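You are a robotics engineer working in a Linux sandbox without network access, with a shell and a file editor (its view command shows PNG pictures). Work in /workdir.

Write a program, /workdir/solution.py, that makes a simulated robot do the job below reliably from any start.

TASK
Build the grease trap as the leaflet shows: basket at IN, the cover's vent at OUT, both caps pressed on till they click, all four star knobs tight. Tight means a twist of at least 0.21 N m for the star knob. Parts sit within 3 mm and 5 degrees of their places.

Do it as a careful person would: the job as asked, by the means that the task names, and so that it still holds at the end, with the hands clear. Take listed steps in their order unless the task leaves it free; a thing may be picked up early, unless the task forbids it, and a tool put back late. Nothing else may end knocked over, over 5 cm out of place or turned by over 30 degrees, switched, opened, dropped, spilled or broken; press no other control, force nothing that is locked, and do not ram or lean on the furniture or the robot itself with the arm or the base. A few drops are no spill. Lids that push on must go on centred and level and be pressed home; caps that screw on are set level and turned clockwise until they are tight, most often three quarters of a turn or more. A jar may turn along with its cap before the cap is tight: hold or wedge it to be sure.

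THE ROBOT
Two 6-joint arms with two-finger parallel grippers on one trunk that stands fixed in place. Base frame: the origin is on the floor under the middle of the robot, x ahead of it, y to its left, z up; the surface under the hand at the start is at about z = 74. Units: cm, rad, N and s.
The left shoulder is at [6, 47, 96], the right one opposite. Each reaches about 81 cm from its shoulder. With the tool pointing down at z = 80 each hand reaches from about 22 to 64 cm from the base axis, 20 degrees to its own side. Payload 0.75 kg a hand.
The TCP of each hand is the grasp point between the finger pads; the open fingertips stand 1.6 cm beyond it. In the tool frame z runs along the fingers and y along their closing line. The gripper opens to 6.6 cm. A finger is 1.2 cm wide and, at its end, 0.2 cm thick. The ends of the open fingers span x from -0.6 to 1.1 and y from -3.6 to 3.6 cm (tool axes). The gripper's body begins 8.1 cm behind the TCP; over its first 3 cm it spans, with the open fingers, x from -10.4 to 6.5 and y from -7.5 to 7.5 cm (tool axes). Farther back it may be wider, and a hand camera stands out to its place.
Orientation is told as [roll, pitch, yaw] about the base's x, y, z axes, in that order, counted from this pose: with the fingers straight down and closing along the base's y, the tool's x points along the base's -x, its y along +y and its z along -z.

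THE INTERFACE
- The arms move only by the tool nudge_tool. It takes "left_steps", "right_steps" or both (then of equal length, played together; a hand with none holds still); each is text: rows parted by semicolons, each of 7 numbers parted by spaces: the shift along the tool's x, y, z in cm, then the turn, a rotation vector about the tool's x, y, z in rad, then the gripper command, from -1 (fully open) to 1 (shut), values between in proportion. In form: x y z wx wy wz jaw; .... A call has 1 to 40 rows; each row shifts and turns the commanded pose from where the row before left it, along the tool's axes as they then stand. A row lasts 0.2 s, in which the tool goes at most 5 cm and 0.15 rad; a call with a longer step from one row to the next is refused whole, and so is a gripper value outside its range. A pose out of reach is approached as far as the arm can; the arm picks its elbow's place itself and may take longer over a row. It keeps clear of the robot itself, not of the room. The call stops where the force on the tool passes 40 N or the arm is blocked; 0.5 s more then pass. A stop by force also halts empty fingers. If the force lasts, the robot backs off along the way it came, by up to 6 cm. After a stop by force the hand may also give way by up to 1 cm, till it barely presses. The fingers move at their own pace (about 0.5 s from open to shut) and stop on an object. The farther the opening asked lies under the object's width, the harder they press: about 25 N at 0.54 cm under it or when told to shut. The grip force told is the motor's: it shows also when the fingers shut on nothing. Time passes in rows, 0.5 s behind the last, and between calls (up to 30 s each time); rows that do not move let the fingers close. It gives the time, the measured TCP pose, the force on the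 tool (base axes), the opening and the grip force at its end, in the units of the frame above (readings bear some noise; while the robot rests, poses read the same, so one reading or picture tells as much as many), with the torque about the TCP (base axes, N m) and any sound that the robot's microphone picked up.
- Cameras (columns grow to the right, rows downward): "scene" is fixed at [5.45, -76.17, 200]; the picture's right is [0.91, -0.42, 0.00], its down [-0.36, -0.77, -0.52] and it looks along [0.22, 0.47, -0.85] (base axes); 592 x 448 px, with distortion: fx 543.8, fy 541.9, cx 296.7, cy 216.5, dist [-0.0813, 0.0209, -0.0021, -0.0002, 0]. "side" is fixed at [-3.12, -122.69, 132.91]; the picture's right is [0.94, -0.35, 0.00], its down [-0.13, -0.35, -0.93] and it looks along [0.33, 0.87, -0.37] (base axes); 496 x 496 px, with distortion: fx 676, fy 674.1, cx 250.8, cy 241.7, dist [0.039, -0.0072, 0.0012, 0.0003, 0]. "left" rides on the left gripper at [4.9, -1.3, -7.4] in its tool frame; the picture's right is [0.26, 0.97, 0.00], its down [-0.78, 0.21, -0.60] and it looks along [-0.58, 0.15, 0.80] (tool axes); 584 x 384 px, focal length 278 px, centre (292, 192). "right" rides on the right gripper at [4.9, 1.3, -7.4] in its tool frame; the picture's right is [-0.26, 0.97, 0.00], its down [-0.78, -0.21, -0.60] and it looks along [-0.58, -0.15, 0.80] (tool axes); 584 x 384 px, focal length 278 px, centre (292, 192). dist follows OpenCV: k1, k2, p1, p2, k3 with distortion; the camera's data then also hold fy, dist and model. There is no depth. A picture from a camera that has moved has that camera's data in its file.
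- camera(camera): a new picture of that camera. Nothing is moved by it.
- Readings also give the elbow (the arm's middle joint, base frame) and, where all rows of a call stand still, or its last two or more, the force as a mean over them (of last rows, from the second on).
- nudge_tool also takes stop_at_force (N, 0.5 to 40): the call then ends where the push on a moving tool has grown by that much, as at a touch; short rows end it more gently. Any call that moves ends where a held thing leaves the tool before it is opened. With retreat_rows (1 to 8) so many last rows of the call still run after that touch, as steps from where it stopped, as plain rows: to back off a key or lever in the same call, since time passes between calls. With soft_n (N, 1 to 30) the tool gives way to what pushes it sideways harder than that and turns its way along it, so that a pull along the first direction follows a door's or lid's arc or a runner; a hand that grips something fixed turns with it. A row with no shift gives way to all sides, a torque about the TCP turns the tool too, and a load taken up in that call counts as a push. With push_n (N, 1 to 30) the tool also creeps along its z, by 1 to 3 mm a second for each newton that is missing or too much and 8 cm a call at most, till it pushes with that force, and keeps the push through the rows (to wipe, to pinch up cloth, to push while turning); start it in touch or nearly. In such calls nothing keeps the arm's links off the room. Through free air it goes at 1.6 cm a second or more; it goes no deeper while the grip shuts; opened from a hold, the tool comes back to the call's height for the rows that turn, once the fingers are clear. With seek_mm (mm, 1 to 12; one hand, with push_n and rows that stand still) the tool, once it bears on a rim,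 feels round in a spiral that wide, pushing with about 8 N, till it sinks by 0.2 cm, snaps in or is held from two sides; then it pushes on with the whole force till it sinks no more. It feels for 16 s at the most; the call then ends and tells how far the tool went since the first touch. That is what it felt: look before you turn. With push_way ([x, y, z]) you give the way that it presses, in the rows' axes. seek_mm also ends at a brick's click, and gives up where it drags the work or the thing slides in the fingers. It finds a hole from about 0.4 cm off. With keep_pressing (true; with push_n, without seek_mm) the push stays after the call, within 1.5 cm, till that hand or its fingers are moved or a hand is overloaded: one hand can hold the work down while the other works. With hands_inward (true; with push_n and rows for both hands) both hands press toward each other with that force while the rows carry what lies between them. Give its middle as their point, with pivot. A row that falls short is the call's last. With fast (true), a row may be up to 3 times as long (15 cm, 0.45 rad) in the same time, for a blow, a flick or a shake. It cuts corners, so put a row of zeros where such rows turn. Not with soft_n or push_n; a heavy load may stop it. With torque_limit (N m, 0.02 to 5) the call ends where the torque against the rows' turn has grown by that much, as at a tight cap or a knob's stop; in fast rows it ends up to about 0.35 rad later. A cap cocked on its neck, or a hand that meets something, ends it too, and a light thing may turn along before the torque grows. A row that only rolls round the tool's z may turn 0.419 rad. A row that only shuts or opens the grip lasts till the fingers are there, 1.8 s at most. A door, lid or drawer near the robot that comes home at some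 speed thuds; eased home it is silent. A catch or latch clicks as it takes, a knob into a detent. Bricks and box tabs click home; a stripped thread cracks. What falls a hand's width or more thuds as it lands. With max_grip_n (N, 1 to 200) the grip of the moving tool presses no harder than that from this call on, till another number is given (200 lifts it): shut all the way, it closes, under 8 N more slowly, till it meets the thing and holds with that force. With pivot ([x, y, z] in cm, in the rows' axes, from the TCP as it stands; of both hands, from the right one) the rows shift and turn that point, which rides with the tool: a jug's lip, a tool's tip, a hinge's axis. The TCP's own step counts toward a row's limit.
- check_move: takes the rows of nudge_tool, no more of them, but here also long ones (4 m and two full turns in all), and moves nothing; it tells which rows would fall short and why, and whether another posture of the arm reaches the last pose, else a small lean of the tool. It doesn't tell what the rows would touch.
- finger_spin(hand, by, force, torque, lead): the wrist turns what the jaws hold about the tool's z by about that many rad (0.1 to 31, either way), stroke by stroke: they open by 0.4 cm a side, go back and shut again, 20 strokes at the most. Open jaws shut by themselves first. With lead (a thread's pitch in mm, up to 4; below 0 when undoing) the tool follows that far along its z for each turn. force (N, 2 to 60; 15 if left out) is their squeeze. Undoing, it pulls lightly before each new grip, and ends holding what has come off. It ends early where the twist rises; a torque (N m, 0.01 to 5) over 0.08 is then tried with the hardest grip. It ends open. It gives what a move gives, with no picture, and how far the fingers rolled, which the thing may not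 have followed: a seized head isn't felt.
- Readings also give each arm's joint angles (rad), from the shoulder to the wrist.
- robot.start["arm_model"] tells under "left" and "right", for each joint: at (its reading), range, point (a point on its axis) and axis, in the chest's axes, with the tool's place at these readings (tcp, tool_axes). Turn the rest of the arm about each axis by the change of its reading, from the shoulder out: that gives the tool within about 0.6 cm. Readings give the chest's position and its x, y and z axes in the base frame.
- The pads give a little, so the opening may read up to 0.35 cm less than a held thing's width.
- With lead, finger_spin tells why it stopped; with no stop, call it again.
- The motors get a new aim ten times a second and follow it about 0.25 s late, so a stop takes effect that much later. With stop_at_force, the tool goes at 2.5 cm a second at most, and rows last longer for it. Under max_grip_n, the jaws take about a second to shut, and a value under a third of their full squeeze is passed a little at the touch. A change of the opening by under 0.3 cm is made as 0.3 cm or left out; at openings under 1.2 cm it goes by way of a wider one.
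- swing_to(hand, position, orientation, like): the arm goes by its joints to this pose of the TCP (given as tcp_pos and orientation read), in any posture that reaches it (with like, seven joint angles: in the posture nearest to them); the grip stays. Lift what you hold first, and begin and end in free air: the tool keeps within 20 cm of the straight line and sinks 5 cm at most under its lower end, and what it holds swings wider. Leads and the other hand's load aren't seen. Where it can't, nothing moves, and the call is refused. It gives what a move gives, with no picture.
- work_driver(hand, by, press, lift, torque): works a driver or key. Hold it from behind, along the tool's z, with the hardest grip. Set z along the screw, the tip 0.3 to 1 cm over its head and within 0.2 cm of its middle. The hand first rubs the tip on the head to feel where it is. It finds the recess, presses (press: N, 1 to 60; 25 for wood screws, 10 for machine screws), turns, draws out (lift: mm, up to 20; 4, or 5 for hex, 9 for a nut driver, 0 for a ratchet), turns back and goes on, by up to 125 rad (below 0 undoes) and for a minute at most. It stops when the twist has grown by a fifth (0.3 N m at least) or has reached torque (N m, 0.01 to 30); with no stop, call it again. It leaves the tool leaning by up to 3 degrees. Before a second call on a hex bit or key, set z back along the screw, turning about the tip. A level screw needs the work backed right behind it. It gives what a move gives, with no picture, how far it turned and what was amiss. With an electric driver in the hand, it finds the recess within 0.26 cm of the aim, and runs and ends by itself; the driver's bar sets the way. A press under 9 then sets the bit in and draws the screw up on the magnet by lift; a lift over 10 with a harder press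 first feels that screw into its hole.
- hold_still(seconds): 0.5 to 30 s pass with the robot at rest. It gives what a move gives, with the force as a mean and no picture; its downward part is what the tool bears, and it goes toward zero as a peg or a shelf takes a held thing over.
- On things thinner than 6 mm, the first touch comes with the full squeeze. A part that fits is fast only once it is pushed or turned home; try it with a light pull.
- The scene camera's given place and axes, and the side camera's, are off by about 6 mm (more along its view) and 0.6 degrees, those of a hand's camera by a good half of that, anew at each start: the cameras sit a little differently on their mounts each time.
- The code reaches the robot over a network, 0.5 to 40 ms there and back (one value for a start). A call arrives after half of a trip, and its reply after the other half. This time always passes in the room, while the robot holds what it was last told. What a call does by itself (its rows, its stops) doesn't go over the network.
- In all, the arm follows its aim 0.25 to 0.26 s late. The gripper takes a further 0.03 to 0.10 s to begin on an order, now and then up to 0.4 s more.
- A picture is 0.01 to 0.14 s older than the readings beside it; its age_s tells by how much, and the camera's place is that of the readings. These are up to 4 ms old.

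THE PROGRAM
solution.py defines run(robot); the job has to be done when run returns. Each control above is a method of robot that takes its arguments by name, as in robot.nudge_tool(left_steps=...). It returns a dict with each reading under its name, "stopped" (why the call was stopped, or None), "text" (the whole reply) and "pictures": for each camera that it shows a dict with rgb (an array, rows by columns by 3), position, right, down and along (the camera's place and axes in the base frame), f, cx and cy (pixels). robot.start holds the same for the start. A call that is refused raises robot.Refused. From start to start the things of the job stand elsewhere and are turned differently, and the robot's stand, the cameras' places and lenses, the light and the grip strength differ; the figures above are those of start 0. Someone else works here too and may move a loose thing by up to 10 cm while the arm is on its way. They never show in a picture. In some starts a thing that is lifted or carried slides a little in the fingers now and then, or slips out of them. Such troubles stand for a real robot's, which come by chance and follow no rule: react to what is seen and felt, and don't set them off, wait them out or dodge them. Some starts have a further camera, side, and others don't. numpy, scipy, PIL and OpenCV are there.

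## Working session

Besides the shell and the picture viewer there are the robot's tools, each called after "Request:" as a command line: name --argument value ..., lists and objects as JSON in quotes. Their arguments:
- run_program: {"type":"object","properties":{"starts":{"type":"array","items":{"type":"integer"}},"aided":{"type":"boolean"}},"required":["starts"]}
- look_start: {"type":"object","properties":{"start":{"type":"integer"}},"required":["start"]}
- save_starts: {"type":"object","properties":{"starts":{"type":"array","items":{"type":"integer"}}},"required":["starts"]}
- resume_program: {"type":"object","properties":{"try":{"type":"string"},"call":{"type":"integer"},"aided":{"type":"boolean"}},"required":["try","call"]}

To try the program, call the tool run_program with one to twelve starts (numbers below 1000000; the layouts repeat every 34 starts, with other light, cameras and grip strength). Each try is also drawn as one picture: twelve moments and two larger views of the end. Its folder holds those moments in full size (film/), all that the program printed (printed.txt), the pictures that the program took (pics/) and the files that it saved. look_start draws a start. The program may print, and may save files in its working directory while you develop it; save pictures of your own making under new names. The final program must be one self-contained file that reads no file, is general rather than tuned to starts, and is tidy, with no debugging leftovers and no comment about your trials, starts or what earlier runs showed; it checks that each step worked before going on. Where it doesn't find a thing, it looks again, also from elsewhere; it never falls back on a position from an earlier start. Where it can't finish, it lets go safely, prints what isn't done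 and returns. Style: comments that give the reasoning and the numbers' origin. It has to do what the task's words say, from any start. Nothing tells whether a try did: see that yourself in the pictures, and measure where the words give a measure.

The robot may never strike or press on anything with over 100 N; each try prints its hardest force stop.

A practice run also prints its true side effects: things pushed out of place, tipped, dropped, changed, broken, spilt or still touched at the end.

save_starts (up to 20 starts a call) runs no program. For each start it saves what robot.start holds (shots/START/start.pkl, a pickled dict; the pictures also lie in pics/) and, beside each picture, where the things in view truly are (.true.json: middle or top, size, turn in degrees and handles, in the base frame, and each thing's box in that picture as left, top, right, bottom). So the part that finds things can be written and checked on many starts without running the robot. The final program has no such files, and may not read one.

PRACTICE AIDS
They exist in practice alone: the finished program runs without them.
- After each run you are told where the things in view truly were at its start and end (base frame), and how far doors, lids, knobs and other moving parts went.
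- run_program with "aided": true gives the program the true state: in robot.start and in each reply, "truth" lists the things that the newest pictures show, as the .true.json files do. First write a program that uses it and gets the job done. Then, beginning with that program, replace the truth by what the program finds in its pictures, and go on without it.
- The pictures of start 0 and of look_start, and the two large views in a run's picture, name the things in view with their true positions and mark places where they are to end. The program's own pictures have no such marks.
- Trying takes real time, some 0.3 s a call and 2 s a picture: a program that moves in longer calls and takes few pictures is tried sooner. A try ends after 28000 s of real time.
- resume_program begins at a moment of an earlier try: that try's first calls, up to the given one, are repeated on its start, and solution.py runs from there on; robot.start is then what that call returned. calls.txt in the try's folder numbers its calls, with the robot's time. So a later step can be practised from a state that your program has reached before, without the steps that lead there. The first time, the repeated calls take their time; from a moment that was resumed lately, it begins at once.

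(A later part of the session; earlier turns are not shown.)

```bash
cd /workdir && cat dev/m8_world.py
```

```text
from m7_find import *
# ======================================================================================
# The world: where everything is, how to look at it, and how to get there without touching anything.
# ======================================================================================
PARKED = np.array([-0.9, -0.35, 2.0, 0, 1.3, 0])        # beside the table, out of the other arm's way
ABOUT_FACE = turn(np.pi * Z)
FARTHEST = 80.0                                         # the leaflet and the box of cloths stand beyond this x


class Thing:
    def __init__(self, name, pose):
        self.name, self.kind, self.shape, self.pose = name, copy(KINDS[name]), SHAPES[name], pose
        self.seat = None                        # its pose in the tank's frame, while it lies in or on that
        self.misses = []                        # grasps that have failed on it
        self.built_in = self.clicked = False

    @property
    def middle(self):
        return apply(self.pose, self.shape.middle)


class World:
    def __init__(self, robot):
        self.robot = robot
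        self.arms = self.left, self.right = Arm(robot, "left"), Arm(robot, "right")
        self.calibration = Calibration(self.arms)
        self.things, self.pieces, self.tank, self.scene = [], [], None, None
        self.table = self.stations = self.station_costs = None
        self.floor = TABLE + 18                 # till all has been seen, stay well above the tank's height

    def other(self, arm):
        return self.right if arm is self.left else self.left

    def named(self, *names):
        return [thing for thing in self.things if thing.name in names]

    def others(self, *without):
        """Shapes and poses of the things, but for these."""
        for arm in self.arms:
            if arm.held:
                arm.held.pose = arm.tool @ arm.hold
        return [(thing.shape, thing.pose) for thing in self.things if thing not in without]

    def set_tank(self, pose):
        self.tank.pose = pose
        for thing in self.things:
            if thing.seat is not None:
                thing.pose = pose @ thing.seat

    def set_pose(self, thing, pose):
        if thing is self.tank:                  # its ends look alike, but nobody has turned it right round
            return self.set_tank(pose if pose[:3, 0] @ thing.pose[:3, 0] > 0 else pose @ ABOUT_FACE)
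        if thing.kind.turns == 12 and tilt_of(pose) > 0.1:          # a round thing: let its x lie level
            pose = pose @ turn(Z * np.arctan2(-pose[2, 0], pose[2, 1]))
        seat = inv(self.tank.pose) @ pose
        x, y, z = np.abs(apply(seat, thing.shape.middle))
        thing.pose, thing.seat = pose, seat if x < 13.8 and y < (9.9 if z > RIM else 8) else None

    def absorb(self, part):
        """A finished part counts as a piece of the tank; its bright edges help to see where that stands."""
        self.things.remove(part)
        self.pieces.append(part)
        if part.name == "cover":                # only the pipes' plates stay in sight
            self.things[0] = self.tank = Thing("closed tank", self.tank.pose)
            self.pieces = [piece for piece in self.pieces if piece.name in FITTINGS]
        bare = SHAPES[self.tank.name]
        self.tank.shape = self.tank.kind.shape = joined(
            [(bare, np.eye(4)), *((piece.shape, piece.seat) for piece in self.pieces)], bare.pitch)

    # ---- keeping clear ----

    def gaps(self, balls, things, floor=None):
        """How far each ball stays from the table and from these things, told up to 3 cm."""
        points, radii = balls[..., :3].reshape(-1, 3), balls[..., 3].ravel()
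        gaps = np.minimum(points[:, 2] - radii - (self.floor if floor is None else floor), 3.0)
        for shape, T in things:
            local = apply(inv(T), points)
            near = np.flatnonzero((np.abs(local - shape.middle) - shape.half).max(1) - radii < gaps)
            gaps[near] = np.minimum(gaps[near], -shape.depth(local[near]) - radii[near])
        return gaps.reshape(balls.shape[:-1])

    def room(self, arm, path):
        """The least gap at each posture. The other arm is given 2 cm more than the things."""
        balls, partner = arm.balls(path), self.other(arm)
        gaps = self.gaps(balls, self.others(arm.held)).min(1)
        return np.minimum(gaps, between(balls, partner.balls([partner.q])[0]) - 2)

    def route(self, arm, goal):
        """A free way by the joints to this posture, rising as little as it has to at either end; or None."""
        def raised(q, height):
            T = shift(height * Z) @ chain(arm.side, q)[0]
            inward = unit((arm.shoulder - T[:3, 3]) * [1, 1, 0])
            poses = np.array([shift(cm * inward) @ T for cm in range(25)])
            return arm.joints(poses[np.argmax(arm.margin(poses) > 0)]) if height else q

        start, best = arm.q, (-1.0, None)
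        for up, down in sorted(product((0, 4, 8, 13, 19), repeat=2), key=sum):
            corners = [start, raised(start, up), raised(goal, down), goal]
            path = np.vstack([start, *(np.linspace(a, b, int(np.abs((b - a) * [55, 55, 45, 20, 20, 8]).max() / 1.5) + 2)[1:]
                                       for a, b in zip(corners, corners[1:]))])
            balls = arm.balls(path)
            way = np.r_[0, np.cumsum(np.linalg.norm(np.diff(balls[..., :3], axis=0), axis=2).max(1))]
            gaps = self.room(arm, path)
            # The arm cuts corners by about 1 cm, so ask for 2.2; the ends may be tighter, and open up from there.
            needs = np.minimum(2.2, np.minimum(min(gaps[0], 0.7 * gaps[0]) + 0.08 * way,
                                               min(gaps[-1], 0.7 * gaps[-1]) + 0.08 * (way[-1] - way)))
            out = balls[..., 0].max(1)
            spare = min((gaps - needs).min(), max(FARTHEST, out[0] + 1, out[-1] + 1) - out.max())
            if spare > -0.05:
                return path[1:]
            if spare > best[0] and gaps[1:-1].min() > min(0.2, gaps[0], gaps[-1]):
                best = spare, path[1:]
        return best[1]

    def go(self, arm, goal):
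        """Take the arm to a posture or a pose of its tool."""
        goal = arm.joints(goal) if goal.ndim == 2 else goal
        path = self.route(arm, goal)
        if path is None and np.abs(self.other(arm).q - PARKED).max() > 0.2 and not self.other(arm).held:
            self.go(self.other(arm), PARKED)
            path = self.route(arm, goal)
        if path is None:
            raise Setback(f"no free way for the {arm.name} arm")
        if not arm.follow(path, pace=3.0 if arm.held else 4.0):
            raise Setback(f"the {arm.name} arm was stopped: {arm.reply['stopped']}")

    # ---- looking ----

    def picture(self, arm):
        view, partner = arm.picture(), self.other(arm)
        balls = partner.balls([partner.q])[0]
        view.blank_balls(balls[balls[:, 3] > 0] + [0, 0, 0, 0.15])
        return view

    def look(self, arm, spot, distance, cost, target=None, keep_off=None):
        """Go to the free viewpoint with the least cost(ways of looking, postures), and take a picture."""
        poses = arm.viewpoints(spot, distance)
        eyes, postures = (poses @ arm.mount)[:, :3, 3], arm.joints(poses)
        costs = cost(unit(spot - eyes), postures) + 0.25 * (np.abs(postures - arm.q) * [1, 1, 1, 1, 1, 0.4]).max(1)
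        costs += np.maximum(np.abs(postures[:, 3]) - 1.2, 0)            # a forearm that is rolled far sticks out
        for shape, T in self.others(target, self.other(arm).held):
            costs += 2 * (shape.entry(apply(inv(T), spot), apply(inv(T), eyes)) < 1)
        arm.jaw = OPEN
        for k in np.argsort(costs)[:150]:
            if (self.room(arm, postures[[k]])[0] > 2.0 and arm.balls(postures[[k]])[..., 0].max() < FARTHEST - 4
                    and (keep_off is None or between(arm.balls(postures[[k]]), keep_off)[0] > 4.5)):
                self.go(arm, postures[k])
                return self.picture(arm)
        raise Setback(f"the {arm.name} hand has no place to look from")

    def look_down(self, arm, spot, distance, target=None, unlike=None):
        """Look from above, or from 30 degrees aside of an earlier view, which tells the distance."""
        def cost(ways, _):
            lean = np.arccos(-ways[:, 2])
            if unlike is None:
                return lean
            return 0.6 * lean + 2 * np.maximum(0.55 - np.arccos(np.clip(ways @ unit(spot - unlike.pose[:3, 3]), -1, 1)), 0)
        return self.look(arm, spot, distance, cost, target)

    def sweep(self, arms, around):
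        """Pictures of the table by these arms, beginning with the parts of it that lie nearest to a point."""
        spots = [(arm, np.array([x, -arm.side * y, TABLE + 1])) for arm in arms
                 for x in (38, 60) for y in (3, 26, 50)]
        for arm, spot in sorted(spots, key=lambda entry: norm(entry[1] - around)):
            try:
                self.make_way(arm, spot)
                yield self.look_down(arm, spot, 40)
            except Setback as setback:
                print(f"a look is left out: {setback}")

    def make_way(self, arm, spot):
        """Park the other arm if it is about this spot."""
        partner = self.other(arm)
        if not partner.held and norm((partner.tool[:3, 3] - spot)[:2]) < 42:
            self.go(partner, PARKED)

    # ---- the first look round ----

    def calibrate(self):
        """Find the tank, and let both arms look at it out of six postures that differ as much as they can."""
        for arm in self.arms:
            arm.follow(np.linspace(arm.q, PARKED, 12)[1:], pace=4.5)
        shape, middle = SHAPES["tank"], np.array([48, 0, TABLE + 7])
        self.scene = View(self.robot.camera(camera="scene")["pictures"]["scene"])
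        for view in concat([self.scene], self.sweep(self.arms, middle)):
            found = find(KINDS["tank"], [view], [])
            if found and found.share > 0.4:
                break
        else:
            raise Setback("the tank is nowhere to be seen")
        mark = None
        for arm in self.arms:
            used, seen = [], 0

            def cost(ways, postures):
                apart = [np.linalg.norm((postures - q) * [2, 2, 2, 1, 1.5, 0.7], axis=1) for q in used]
                return np.arccos(-ways[:, 2]) - (np.min(apart, 0) if used else 0) + (np.abs(postures[:, 5]) > 2.2)

            self.go(self.other(arm), PARKED)
            while seen < 6:
                if len(used) > 14:
                    raise Setback(f"the {arm.name} camera does not make out the tank")
                if mark is None:
                    mark = self.calibration.add_mark(shape, level(found.pose, STAND), spread(2.5, 0.15, 0.1, 4))
                    votes = 0
                view = self.look(arm, apply(mark.pose, 7 * Z), 37, cost)
                used.append(arm.q)
                found = self.calibration.look_for(mark, view)
                if found and found.share > 0.33:
                    # Only the ribs and the cradle tell IN from OUT, so all pictures vote on that.
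                    same, other = (fit(shape, found.pose @ way, spread(0.3, 0.3, 0.5, 0.5), [view])
                                   for way in (np.eye(4), ABOUT_FACE))
                    votes += same.score - other.score
                    if other.score > same.score:
                        same = other
                        same.pose = other.pose @ ABOUT_FACE
                    self.calibration.add(mark, view, same)
                    seen += 1
                elif found := find(KINDS["tank"], [view], []):      # it has been moved
                    mark = None
            arm.calibrated = True
        self.tank = Thing("tank", mark.pose if votes > 0 else mark.pose @ ABOUT_FACE)
        self.things = [self.tank]

    def survey(self, arm, names):
        """Look over this arm's side of the table till one thing has been found for each name."""
        views, names = [], list(names)
        for view in self.sweep([arm], np.array([45, -40 * arm.side, TABLE])):
            views.append(view)
            if len(views) < 4:
                continue
            for name in list(names):
                pose = self.pick_out(arm, KINDS[name], views)
                if pose is not None:
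                    self.add(name, pose)
                    names.remove(name)
            if not names:
                break
        return names

    def pick_out(self, arm, kind, views):
        """The pose of a further thing of this kind on which the views agree, or None."""
        others, large = self.others(), kind.shape.radius > 15

        def agreed(pose):
            found = fit(kind.shape, pose, spread(1.3, 0.4, 1, 2) if large else spread(0.5, 0.5, 6, 5), views, others)
            if found and found.share > 0.38:
                seen, overlaps = np.array([Outlines(view, kind, others).match(found.pose) for view in views]).T
                found.backers = (np.minimum(seen, overlaps) > 0.35).sum()
                found.merit = found.share * (seen @ overlaps / (seen.sum() + 0.01)) ** 0.5
                return found

        singles = [find(kind, [view], others) for view in views + [self.scene] * int(large)]
        for found in sorted(filter(None, (agreed(single.pose) for single in singles if single)), key=lambda f: -f.merit):
            if not large and found.backers < 2:                     # a small thing fits many a dark edge
                views.append(self.look_down(arm, apply(found.pose, kind.shape.middle), 36))
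                found = agreed(found.pose)
            if found and (found.merit > 0.3 if large else found.backers > 1):
                return found.pose

    def look_round(self):
        """Find the whole kit. Each half comes on a board of its own; what is not there is sought on the other side."""
        self.calibrate()
        missing = self.survey(self.right, ["full rack", "basket", "outlet tee"])
        missing = self.survey(self.left, ["cover", "board", "rodding cap", "vent cap", *["star knob"] * 4, *missing])
        for arm in (self.right, self.left):
            missing = missing and self.survey(arm, missing)
        if set(missing) - {"board"}:
            raise Setback(f"not found: {', '.join(missing)}")
        self.floor = TABLE
        self.outline_table()

    def outline_table(self):
        """The table is sure to be under all that lies on it; the boards keep 4 cm from its edge."""
        points = [apply(thing.pose, thing.shape.solids[0].corners * 1.2) for thing in self.named("rack", "board")]
        self.table = ConvexHull(np.vstack([*points, *(thing.middle for thing in self.things)])[:, :2]).equations

    def add(self, name, pose):
        if name != "full rack":
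            self.things.append(Thing(name, level(pose) if name == "board" else pose))
            return
        rack = level(pose)
        new = [Thing("inlet pipe", rack @ RACK_STAND), *(Thing(n, rack @ rack_slot(k)) for k, n in enumerate(PLATES))]
        self.things += [Thing("rack", rack), *new]


def between(balls, fixed):
    """For each set of balls, its least gap to the fixed ones. The fingers' many small balls are thinned out."""
    balls, fixed = (b[..., (b.reshape(-1, *b.shape[-2:])[0, :, 3] > 1) | (np.arange(b.shape[-2]) % 5 == 0), :]
                    for b in (balls, fixed))
    apart = np.linalg.norm(balls[..., None, :3] - fixed[:, :3], axis=-1) - balls[..., None, 3] - fixed[:, 3]
    return apart.min((-1, -2))


def level(T, z=TABLE):
    """The nearest pose that stands on the table."""
    return flat(T[0, 3], T[1, 3], z, yaw_of(T))
```

```bash
cd /workdir && cat dev/head.txt dev/m1_geom.py dev/m2_shape.py dev/m3_parts.py dev/m4_vision.py
```

```text
"""Build the grease trap as its leaflet shows.

The arms first calibrate themselves on the tank and find the kit by laying measured shapes on their cameras'
pictures. For each step of the leaflet the tank is drawn to where the arms reach it, one hand brings the part
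while the other one's camera watches, and the result is checked by sight, sound or twist before going on.
"""
import re
from copy import copy
from itertools import chain as concat, product
from types import SimpleNamespace

import cv2
import numpy as np
from scipy.linalg import block_diag
from scipy.ndimage import binary_fill_holes
from scipy.spatial import ConvexHull
from scipy.spatial.transform import Rotation


class Setback(Exception):
    """A step went wrong in a way that another try may mend."""


# ======================================================================================
# Rigid motions. A pose is a 4 x 4 matrix; lengths are in cm.
# ======================================================================================
X, Y, Z = np.eye(3)
DEG = np.pi / 180


def rot(vector):
    return cv2.Rodrigues(np.asarray(vector, float))[0]


def rotvec(R):
    return Rotation.from_matrix(R[:3, :3]).as_rotvec()


def frame(R=np.eye(3), p=(0, 0, 0)):
    T = np.eye(4)
    T[:3, :3], T[:3, 3] = R, p
    return T


def shift(*p):
    return frame(p=np.ravel(p))


def turn(vector, about=(0, 0, 0)):
    R = rot(vector)
    return frame(R, about - R @ about)


def inv(T):
    return frame(T[:3, :3].T, -T[:3, :3].T @ T[:3, 3])


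def apply(T, points):
    return np.asarray(points) @ T[:3, :3].T + T[:3, 3]


def unit(v):
    return v / (np.linalg.norm(v, axis=-1, keepdims=True) + 1e-12)


def norm(v):
    return float(np.linalg.norm(v))


def wrap(angle, period=2 * np.pi):
    return (angle + period / 2) % period - period / 2


def flat(x, y, z, yaw):
    """The pose of a thing that stands level."""
    return frame(rot(Z * yaw), (x, y, z))


def yaw_of(T):
    return np.arctan2(T[1, 0], T[0, 0])


def tilt_of(T):
    return np.arccos(np.clip(T[2, 2], -1, 1))


def moved(T, step):
    """T shifted by step[:3] and turned by step[3:] about its own origin, in the outer axes."""
    return frame(rot(step[3:]) @ T[:3, :3], T[:3, 3] + step[:3])


def step_to(A, B):
    """The step with moved(A, step) == B."""
    return np.r_[B[:3, 3] - A[:3, 3], rotvec(B[:3, :3] @ A[:3, :3].T)]


def spread(xy, z, tilt, yaw):
    """Covariance of a pose from its standard deviations in cm and degrees."""
    return np.diag(np.array([xy, xy, z, tilt * DEG, tilt * DEG, yaw * DEG]) ** 2)


def in_axes(cov, R):
    """A pose covariance told along the columns of R, in the outer axes."""
    B = np.kron(np.eye(2), R[:3, :3])
    return B @ cov @ B.T
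from m1_geom import *
# ======================================================================================
# Shapes: unions of convex solids, with the edges that a camera can see on them.
# ======================================================================================


class Solid:
    """The convex body between two outlines whose corners answer each other."""

    def __init__(self, a, b, drawn=True):
        a, b = self.ends = np.array(a, float), np.array(b, float)
        self.corners = np.vstack([a, b])
        planes = ConvexHull(self.corners).equations
        self.planes = planes[np.unique(planes.round(5) + 0.0, axis=0, return_index=True)[1]]
        self.lines = [*zip(a, b), *zip(a, np.roll(a, -1, 0)), *zip(b, np.roll(b, -1, 0))] if drawn else []
        self.rings, self.barrel = [], None

    def at(self, T):
        """A copy at another pose, which has to leave the axes of its rings as they are."""
        solid = Solid(*apply(T, self.ends))
        solid.lines = [apply(T, line) for line in self.lines]
        solid.rings = [(apply(T, middle), *rest) for middle, *rest in self.rings]
        solid.barrel = self.barrel and (*apply(T, self.barrel[:2]), self.barrel[2])
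        return solid


def prism(outline, axis, lo, hi, drawn=True):
    """An outline drawn out along x, y or z (0, 1, 2) and told in the other axes: (y, z), (z, x) or (x, y)."""
    order = np.argsort([(axis + 1) % 3, (axis + 2) % 3, axis])
    return Solid(*(np.c_[outline, np.full(len(outline), h)][:, order] for h in (lo, hi)), drawn)


def box(x0, x1, y0, y1, z0, z1, drawn=True):
    return prism([(x0, y0), (x1, y0), (x1, y1), (x0, y1)], 2, z0, z1, drawn)


def pipe(middle, axis, lo, hi, radius, bore=None):
    """A round solid. It shows its end circles and, as the view has it, two lines of outline."""
    angles = np.arange(12) * np.pi / 6
    solid = prism(middle + radius * np.c_[np.cos(angles), np.sin(angles)], axis, lo, hi, drawn=False)
    ends = [end.mean(0) for end in solid.ends]
    solid.rings = [(end, axis, r) for end in ends for r in (radius, bore) if r]
    solid.barrel = (*ends, radius)
    return solid


class Shape:
    """Solids, and flat marks on them (lines and rings), sampled every `pitch` cm along their edges."""

    def __init__(self, solids, pitch, lines=(), rings=()):
        self.solids, self.pitch, self.lines, self.rings = solids, pitch, lines, rings
        self.planes = np.vstack([s.planes for s in solids]).astype(np.float32)
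        self.first = np.cumsum([0] + [len(s.planes) for s in solids[:-1]])
        self.corners = np.vstack([s.corners for s in solids])
        self.middle = (self.corners.min(0) + self.corners.max(0)) / 2
        self.half = np.ptp(self.corners, axis=0) / 2
        self.radius = np.linalg.norm(self.corners - self.middle, axis=1).max()
        self.barrels = [s.barrel for s in solids if s.barrel]
        edges = [line for s in solids for line in s.lines]
        lines = edges + list(lines)
        counts = [max(1, round(norm(np.subtract(b, a)) / pitch)) for a, b in lines]
        points, tangents = [], []
        for (a, b), n in zip(lines, counts):
            along = np.subtract(b, a)
            points.append(a + np.outer((np.arange(n) + 0.5) / n, along))
            tangents.append(np.tile(unit(along), (n, 1)))
        for middle, axis, radius in [ring for s in solids for ring in s.rings] + list(rings):
            u, v = np.eye(3)[[(axis + 1) % 3, (axis + 2) % 3]]
            angles = np.linspace(0, 2 * np.pi, 32 if radius > 0.6 else 10, endpoint=False)[:, None]
            points.append(middle + radius * (np.cos(angles) * u + np.sin(angles) * v))
            tangents.append(np.cos(angles) * v - np.sin(angles) * u)
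        points, tangents = np.vstack(points), np.vstack(tangents)
        creases = self.find_creases(points, tangents, sum(counts[:len(edges)]))
        self.points, self.tangents = points[creases], tangents[creases]

    def find_creases(self, points, tangents, count):
        """Where solids join flush or overlap, their edges are none of the whole shape."""
        u = unit(np.cross(tangents, [0.31, 0.57, 0.76]))
        v = np.cross(tangents, u)
        inside = sum((self.depth(points + 0.02 * (np.cos(a) * u + np.sin(a) * v)) > 0).astype(int)
                     for a in np.arange(24) * np.pi / 12 + 0.05)
        keep = (inside != 12) & (inside < 23)
        keep[count:] = inside[count:] < 23
        return keep

    def heights(self, points):
        return points.astype(np.float32) @ self.planes[:, :3].T + self.planes[:, 3]

    def depth(self, points):
        """How deep points lie in the shape; outside, minus (at most) their distance from it."""
        return -np.concatenate([np.maximum.reduceat(self.heights(part), self.first, axis=1).min(1)
                                for part in np.array_split(points, len(points) // 2000 + 1)])

    def entry(self, eye, points, grow=0.0):
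        """For the rays from eye (0) through points (1): where each first meets the shape, else inf."""
        start = self.heights(eye[None]) - np.float32(grow)
        slope = (points - eye).astype(np.float32) @ self.planes[:, :3].T
        slope[slope == 0] = 1e-9
        at = -start / slope
        enter = np.maximum.reduceat(np.where(slope < 0, at, 0), self.first, axis=1)
        leave = np.minimum.reduceat(np.where(slope > 0, at, np.inf), self.first, axis=1)
        return np.where(enter < leave, enter, np.inf).min(1)

    def edges(self, eye):
        """All edge samples and their tangents for a camera at eye, hidden ones included."""
        points, tangents = [self.points], [self.tangents]
        for a, b, radius in self.barrels:
            along = unit(b - a)
            out = eye - a - along * ((eye - a) @ along)
            cos = min(radius / (norm(out) + 1e-9), 1.0)
            n = max(2, round(norm(b - a) / self.pitch + 0.01))
            for sign in (-1, 1):
                side = radius * (cos * unit(out) + sign * np.sqrt(1 - cos * cos) * np.cross(along, unit(out)))
                points.append(a + side + np.outer((np.arange(n) + 0.5) / n, b - a))
                tangents.append(np.tile(along, (n, 1)))
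        return np.vstack(points), np.vstack(tangents)


def joined(parts, pitch):
    """One shape out of several, each given as (shape, pose)."""
    return Shape([solid.at(T) for shape, T in parts for solid in shape.solids], pitch,
                 [apply(T, line) for shape, T in parts for line in shape.lines],
                 [(apply(T, middle), *rest) for shape, T in parts for middle, *rest in shape.rings])
from m2_shape import *
# ======================================================================================
# The kit. All sizes were measured by fitting these shapes to close pictures of the parts.
# Each frame has z up when the part is built in, and x along the flow, from IN to OUT.
# ======================================================================================
BOTH = (-1, 1)
TABLE = 74.0
STAND = TABLE + 0.2                             # the height of the tank's frame
RIM = 12.8                                      # top of the tank's walls and flanges
FLOOR = 0.3                                     # the walls are as thick
SLOTS = (-4.0, -1.1, 1.8, 4.7)
CRADLE = -8.5
NOTCH = 12.85                                   # middle of the end walls
STUDS = [(x, y) for x in (-10.0, 10.0) for y in (-8.9, 8.9)]
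STUD_TOP = 14.2
FITTINGS = ("inlet pipe", "outlet tee")
RISER = -3.25                                   # the tee's upright pipe, from its plate
VENT = 9.6
LID = 0.5                                       # thickness of the cover


def tank_shape():
    solids, lines = [box(-13, 13, -8, 8, 0, FLOOR), box(7.43, 11.8, -0.3, 0.3, FLOOR, 1.45)], []
    solids += [pipe(stud, 2, RIM, STUD_TOP, 0.29) for stud in STUDS]
    for s in BOTH:
        solids += [box(-13, 13, s * 7.7, s * 8, FLOOR, RIM), box(-13, 13, s * 8, s * 9.88, RIM - 0.4, RIM),
                   box(s * 12.7, s * 13, -7.7, 7.7, FLOOR, 7)]
        lines.append(((-13, s * 8, RIM), (13, s * 8, RIM)))        # the seam between wall and flange
        for u in BOTH:
            solids.append(prism([(u * 1.85, 7), (u * 7.7, 7), (u * 7.7, RIM), (u * 2.1, RIM), (u * 1.85, 12.4)],
                                0, s * 12.7, s * 13))
            for x in SLOTS:                                        # ribs, flared at the top
                a, b = x + u * 0.3, x + u * 0.55
                solids += [prism(outline, 1, s * 7.1, s * 7.7) for outline in (
                    [(FLOOR, a), (11.9, a), (11.9, b), (FLOOR, b)],
                    [(11.9, a), (12.66, a + u * 0.22), (12.66, a + u * 0.32), (11.9, b)])]
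        lean = s * np.array([0, 0.62, 0.74, 0.3])                  # the cradle's walls form a funnel
        heights = (FLOOR, 1.95, 1.95, FLOOR)
        solids += [prism(list(zip(heights, CRADLE + s * 3.02 + lean)), 1, -4.03, 4.03),
                   prism(list(zip(s * 5.63 + lean, heights)), 0, CRADLE - 2.5, CRADLE + 2.5)]
    return Shape(solids, 0.8, lines)


def basket_shape():
    solids = [box(-2.9, 2.9, -5.5, 5.5, 0, 0.25), box(-0.6, 0.6, -5.5, 5.5, 10.7, 11.8)]
    for s in BOTH:
        solids += [box(s * 2.65, s * 2.9, -5.5, 5.5, 0.25, 6), box(-2.65, 2.65, s * 5.25, s * 5.5, 0.25, 6),
                   box(-0.6, 0.6, s * 5.2, s * 5.5, 6, 10.7)]
    return Shape(solids, 0.4)


def plate_shape(low, high):
    """A baffle that is open between these heights."""
    solids = [box(-0.2, 0.2, s * 5.55, s * 7.55, low, high) for s in BOTH]
    solids += [box(-0.2, 0.2, -7.55, 7.55, a, b) for a, b in ((0, low), (high, 12.2)) if b > a]
    return Shape(solids, 0.4)


def fitting_shape(*inner):
    """A plate with a groove for the tank's wall and a stub outside (+x), and what it has inside."""
    cheeks = [prism([(0, s * 0.55), (6.4, s * 0.55), (6.4, s * 0.21), (0.5, s * 0.21), (0, s * 0.47)], 1, -2.6, 2.6)
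              for s in BOTH]
    return Shape([box(-0.21, 0.21, -1.8, 1.8, 0.6, 6.4), *cheeks, pipe((0, 2.6), 0, 0.55, 2.6, 1.6, 1.38), *inner],
                 0.25)


def cover_shape():
    solids = [box(-13, 13, -9.9, 9.9, 0, LID), box(-4.45, 4.45, -0.68, 0.68, 3.0, 4.05),
              *(box(s * 3.05, s * 4.15, -0.6, 0.6, LID, 3.0) for s in BOTH),
              pipe((VENT, 0), 2, LID, 0.85, 1.5), pipe((VENT, 0), 2, 0.85, 1.85, 1.02, 0.72)]
    label = [(-6.05, -6.53, LID), (6.05, -6.53, LID), (6.05, -3.5, LID), (-6.05, -3.5, LID)]
    return Shape(solids, 0.5, list(zip(label, np.roll(label, 1, 0))),
                 [(np.array([*stud, LID]), 2, 0.35) for stud in STUDS])


def closed_tank_shape():
    hull = Shape([box(-13, 13, -8, 8, 0, RIM), box(-13, 13, -9.88, 9.88, RIM - 0.4, RIM),
                  *(pipe(stud, 2, RIM, STUD_TOP, 0.29) for stud in STUDS)], 0.5)
    return joined([(cover_shape(), shift(RIM * Z)), (hull, np.eye(4))], 0.5)


def knob_shape():
    lobes = np.array([(1.56, 0.05), (1.43, 0.25), (0.95, 0.55), (-0.95, 0.55), (-1.43, 0.25), (-1.56, 0.05)])
    lobes = np.vstack([lobes, -lobes])
    solids = [prism(lobes @ rot(Z * k * np.pi / 3)[:2, :2], 2, 0.52, 1.6) for k in range(3)]
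    for solid in solids:                        # the lobes are rounded: only their upper and lower edges show
        del solid.lines[:len(lobes)]
    return Shape(solids + [pipe((0, 0), 2, 0, 0.52, 0.7)], 0.15, rings=[(1.6 * Z, 2, 0.31)])


def rack_shape():
    """The board with the four plate slots and the two notched stands for the pipes."""
    solids = [box(-13, 13, -16, 16, 0, 0.8)]
    solids += [box(x + s * 0.4, x + s * 0.8, -0.5, 15.5, 0.8, 2.8) for x in RACK_SLOTS for s in BOTH]
    for x, notch, top in ((-8.0, 2.6, 6.3), (7.25, 6.4, 10.25)):
        solids.append(box(x - 0.15, x + 0.15, -12.4, -5.6, 0.8, notch))
        solids += [box(x - 0.15, x + 0.15, -9 + s * 1.85, -9 + s * 3.4, notch, top) for s in BOTH]
    return Shape(solids, 0.5)


RACK_SLOTS = (-10.55, -6.95, -3.35, 0.25)
SHAPES = {
    "tank": tank_shape(),
    "basket": basket_shape(),
    "weir plate": plate_shape(7.15, 10.2),
    "scum plate": plate_shape(0, 3.5),
    "inlet pipe": fitting_shape(pipe((0, 2.6), 0, -2.6, -0.55, 1.6, 1.38)),
    "outlet tee": fitting_shape(pipe((0, 2.6), 0, -1.8, -0.55, 1.6), pipe((RISER, 0), 2, -4.8, 4.6, 1.6, 1.38)),
    "rodding cap": Shape([pipe((0, 0), 2, 0.7, 2.3, 1.83), pipe((0, 0), 2, 0, 0.7, 1.3)], 0.2),
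    "cover": cover_shape(),
    "closed tank": closed_tank_shape(),
    "stud": Shape([pipe((0, 0), 2, 0, 0.76, 0.29)], 0.1, rings=[(0.9 * Z, 2, 0.19)]),     # as it stands out of the cover
    "star knob": knob_shape(),
    "vent cap": Shape([pipe((0, 0), 2, 0, 1.6, 1.42)], 0.2, rings=[(0 * Z, 2, 1.05)]),
    "rack": rack_shape(),
    "board": Shape([box(-14, 14, -16, 16, 0, 0.8)], 0.8),
}
from m2_shape import *
# ======================================================================================
# Seeing: a shape's pose is found by laying its edges on the edges of a picture.
# ======================================================================================


class View:
    """One picture, free of distortion, with the pose of its camera (x right, y down, z along)."""

    def __init__(self, picture, pose=None):
        rgb = np.ascontiguousarray(picture["rgb"])
        self.f = np.array([picture["f"], picture.get("fy", picture["f"])])
        self.centre = np.array([picture["cx"], picture["cy"]]) - 0.5      # pixel i spans i to i + 1
        if "dist" in picture:
            K = np.array([[self.f[0], 0, self.centre[0]], [0, self.f[1], self.centre[1]], [0, 0, 1]])
            rgb = cv2.undistort(rgb, K, np.array(picture["dist"], float))
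        self.rgb = rgb.astype(np.float32)
        self.size = np.array(rgb.shape[1::-1])
        told = frame(np.c_[picture["right"], picture["down"], picture["along"]], picture["position"])
        self.pose = frame(rot(rotvec(told)), told[:3, 3]) if pose is None else pose
        self.free = np.ones(rgb.shape[:2], bool)        # False where the fingers are
        self.arm = self.colours = None
        # Colour gradients at twice the resolution, as a share of the brightness around them, so that
        # edges count alike in light and shade.
        fine = cv2.GaussianBlur(cv2.resize(self.rgb, None, fx=2, fy=2, interpolation=cv2.INTER_CUBIC), (0, 0), 1.2)
        gx, gy = (cv2.Sobel(fine, cv2.CV_32F, *d, ksize=1) for d in ((1, 0), (0, 1)))
        mean = np.full((1, 3), 1 / 3, np.float32)
        self.tensor = cv2.merge([cv2.transform(g, mean) for g in (gx * gx, gx * gy, gy * gy)])
        self.light = cv2.GaussianBlur(cv2.transform(self.rgb, mean), (0, 0), 3) + 40

    def project(self, points):
        local = apply(inv(self.pose), points)
        return local[..., :2] / np.maximum(local[..., 2:], 0.5) * self.f + self.centre

    def rays(self, pixels):
        pixels = np.asarray(pixels, float)
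        local = np.concatenate([(pixels - self.centre) / self.f, np.ones(pixels.shape[:-1] + (1,))], -1)
        return local @ self.pose[:3, :3].T

    def on_plane(self, pixels, z):
        rays = self.rays(pixels)
        return self.pose[:3, 3] + rays * (z - self.pose[2, 3]) / np.minimum(rays[..., 2:], -1e-3)

    def shows(self, pixels, rim=3):
        inside = ((pixels >= rim) & (pixels < self.size - 1 - rim)).all(-1)
        index = np.clip(np.rint(pixels), 0, self.size - 1).astype(int)
        return inside & self.free[index[..., 1], index[..., 0]]

    def silhouette(self, bodies):
        """The pixels that convex bodies cover, each given by its corners."""
        mask = np.zeros(self.free.shape, np.uint8)
        for corners in bodies:
            if ((corners - self.pose[:3, 3]) @ self.pose[:3, 2]).max() > 0.5:
                cv2.fillConvexPoly(mask, cv2.convexHull(np.rint(self.project(corners)).astype(np.int32)), 1)
        return mask

    def blank(self, bodies, rim):
        self.free &= cv2.dilate(self.silhouette(bodies), np.ones((2 * rim + 1, 2 * rim + 1), np.uint8)) == 0

    def blank_balls(self, balls):
        depth = (balls[:, :3] - self.pose[:3, 3]) @ self.pose[:3, 2]
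        free = self.free.astype(np.uint8)
        for ball, pixel, z in zip(balls, self.project(balls[:, :3]), depth):
            if z > ball[3] + 1:
                cv2.circle(free, np.rint(pixel).astype(int).tolist(), int(self.f[0] * ball[3] / z) + 2, 0, -1)
        self.free = free > 0

    def hidden(self, points, things, grow=0.0):
        """Which points lie behind one of the things, given as (shape, pose)."""
        eye = self.pose[:3, 3]
        rays = points - eye
        length = np.linalg.norm(rays, axis=1)
        hidden = np.zeros(len(points), bool)
        for shape, T in things:
            to = apply(T, shape.middle) - eye
            along = np.clip(rays @ to / length, 0, length)
            near = np.flatnonzero(~hidden & (to @ to - 2 * along * (rays @ to) / length + along ** 2
                                             < (shape.radius + abs(grow)) ** 2))
            if len(near):
                back = inv(T)
                met = shape.entry(apply(back, eye), apply(back, points[near]), grow)
                hidden[near] = met < 1 - max(grow, 0) * 3 / length[near]
        return hidden

    def visible_edges(self, shape, T, others=()):
        """Indices into shape.edges of the samples that the picture should show."""
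        points, tangents = shape.edges(apply(inv(T), self.pose[:3, 3]))
        points, tangents = apply(T, points), tangents @ T[:3, :3].T
        rays = points - self.pose[:3, 3]
        index = np.flatnonzero(self.shows(self.project(points)) & (rays @ self.pose[:3, 2] > 2)
                               & (np.abs((unit(rays) * tangents).sum(1)) < 0.97))
        index = index[~self.hidden(points[index], [(shape, T)], -0.012)]
        index = index[~self.hidden(points[index], others, 0.05)]
        return index, points[index], tangents[index]

    def normals(self, points, tangents):
        """Pixels of edge samples, their normals there, and the move along these for a cm in space."""
        pixels = self.project(points)
        along = unit(self.project(points + 0.01 * tangents) - pixels)
        normals = np.c_[along[:, 1], -along[:, 0]]
        depth = (points - self.pose[:3, 3]) @ self.pose[:3, 2]
        local = np.c_[normals * self.f, -(normals * (pixels - self.centre)).sum(1)] / depth[:, None]
        return pixels, normals, local @ self.pose[:3, :3].T

    def peaks(self, pixels, normals, reach):
        """Edges of the picture that cross the normals: strength (0 to 1) and offset, per half pixel."""
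        offsets = np.arange(-2 * reach - 1, 2 * reach + 2) / 2
        at = (pixels[:, None] + offsets[:, None] * normals[:, None]).astype(np.float32)
        side = np.c_[-normals[:, 1], normals[:, 0]].astype(np.float32)[:, None]
        tensor = sum(cv2.remap(self.tensor, 2 * (at + s * side) + 0.5, None, cv2.INTER_LINEAR)
                     for s in (-1.2, 0, 1.2)) / 3
        nx, ny = normals.T.astype(np.float32)
        across = (tensor * np.c_[nx * nx, 2 * nx * ny, ny * ny][:, None]).sum(2)
        lengthwise = tensor[..., 0] + tensor[..., 2] - across
        slope = np.sqrt(np.maximum(across, 0))
        before, here, after = slope[:, :-2], slope[:, 1:-1], slope[:, 2:]
        # A true edge runs the way the model's does; 4 % of the brightness per pixel counts as half sure.
        light = cv2.remap(self.light, at, None, cv2.INTER_LINEAR, borderMode=cv2.BORDER_REPLICATE)
        clear = np.sqrt(np.maximum(across - 4 * lengthwise, 0)) / light
        clear = (clear * self.shows(at, 1))[:, 1:-1]
        strength = clear ** 2 / (clear ** 2 + 0.04 ** 2) * ((here >= before) & (here > after))
        between = np.clip(0.25 * (before - after) / np.minimum(before - 2 * here + after, -1e-6), -0.25, 0.25)
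        return strength, offsets[1:-1] + between


def edge_samples(shape, T, views, others, most):
    """The visible edge samples in each view, and how far a step of the pose moves them across, in pixels."""
    samples = []
    for view in views:
        _, points, tangents = view.visible_edges(shape, T, others)
        if len(points) > most:
            keep = np.linspace(0, len(points) - 1, most).astype(int)
            points, tangents = points[keep], tangents[keep]
        if len(points):
            pixels, normals, slopes = view.normals(points, tangents)
            samples.append((view, pixels, normals, np.c_[slopes, np.cross(points - T[:3, 3], slopes)]))
    return samples


def search(shape, T, cov, views, others, starts, keep):
    """The best few poses within the spread cov about T.

    For steps this small every edge sample just slides along its normal, so the picture is read once, along
    these normals, and many starting poses climb at the same time on ever less blurred copies of it."""
    samples = edge_samples(shape, T, views, others, 350)
    if not samples:
        return []
    J = np.vstack([s[3] for s in samples]).astype(np.float32)
    reach = int(np.clip(2.7 * np.percentile(np.sqrt(((J @ cov) * J).sum(1)), 85) + 3, 5, 60))
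    strength = np.vstack([view.peaks(pixels, normals, reach)[0] for view, pixels, normals, _ in samples])
    offsets = (np.arange(strength.shape[1], dtype=np.float32) - 2 * reach) / 2
    rows = np.arange(len(J)) * strength.shape[1]
    JJ = (J[:, :, None] * J[:, None]).reshape(-1, 36)
    prior = np.linalg.inv(cov)
    steps = np.random.default_rng(0).standard_normal((starts, 6)) @ np.linalg.cholesky(cov).T
    steps[0] = 0
    for blur in np.geomspace(max(reach / 7, 1.3), 0.9, 4):
        kernel = np.exp(-0.5 * (np.arange(-int(6 * blur), int(6 * blur) + 1) / (2 * blur)) ** 2)[None]
        mass, pull = (cv2.filter2D(a, -1, kernel, borderType=cv2.BORDER_CONSTANT).ravel()
                      for a in (strength, strength * offsets))
        for _ in range(5):
            slide = steps.astype(np.float32) @ J.T
            at = rows + np.clip(np.rint(2 * slide + 2 * reach), 0, 4 * reach).astype(int)
            near = np.maximum(mass[at], 0) * (np.abs(slide) < reach)
            weight = near / (near + 0.3) / (near + 0.3) / (6 * blur ** 2)
            A = (weight * near @ JJ).reshape(-1, 6, 6) + prior
            steps = np.linalg.solve(A, (weight * pull[at] @ J)[..., None])[..., 0]
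    score = np.minimum(near, 1).sum(1) - 2 * ((steps @ prior) * steps).sum(1)
    best = []
    for k in np.argsort(-score):
        if all(np.percentile(np.abs(slide[k] - slide[j]), 85) > 2 for j in best):
            best.append(k)
            if len(best) == keep:
                break
    return [moved(T, steps[k]) for k in best]


def refine(shape, T, mean, cov, views, others):
    """Pull the shape's edges onto the nearest ones in the pictures, to a fraction of a pixel."""
    prior = np.linalg.inv(cov)
    for blurs in ((2.0, 1.6, 1.3, 1.0), (1.2, 0.9, 0.7, 0.7, 0.7)):
        samples = edge_samples(shape, T, views, others, 700)
        if not samples:
            return None
        J = np.vstack([s[3] for s in samples])
        strength, offsets = (np.vstack(a) for a in zip(*(v.peaks(p, n, 5) for v, p, n, _ in samples)))
        step, home = np.zeros(6), step_to(T, mean)
        for blur in blurs:
            near = strength * np.exp(-0.5 * ((offsets - (J @ step)[:, None]) / blur) ** 2)
            mass = near.sum(1)
            # Samples of one edge err together, so each counts as if it were off by 1.2 pixels.
            weight = 1 / (mass + 0.2) / 1.2 ** 2
            info = (J * (weight * mass)[:, None]).T @ J
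            step = np.linalg.solve(info + prior, J.T @ (weight * (near * offsets).sum(1)) + prior @ home)
        T = moved(T, step)
    off = step_to(mean, T)
    share = np.minimum(mass, 1).mean()
    return SimpleNamespace(pose=T, info=info, cov=np.linalg.inv(info + prior), share=share, count=len(J),
                           score=len(J) * (share - 0.25) - off @ prior @ off)


def fit(shape, T, cov, views, others=(), starts=48, keep=3):
    """The pose of a shape that is expected at T with the spread cov. `share` of its edges were found."""
    best = None
    for rough in search(shape, T, cov, views, others, starts, keep) if starts else [T]:
        found = refine(shape, rough, T, cov, views, others)
        if found and (best is None or found.score > best.score):
            best = found
    return best
```

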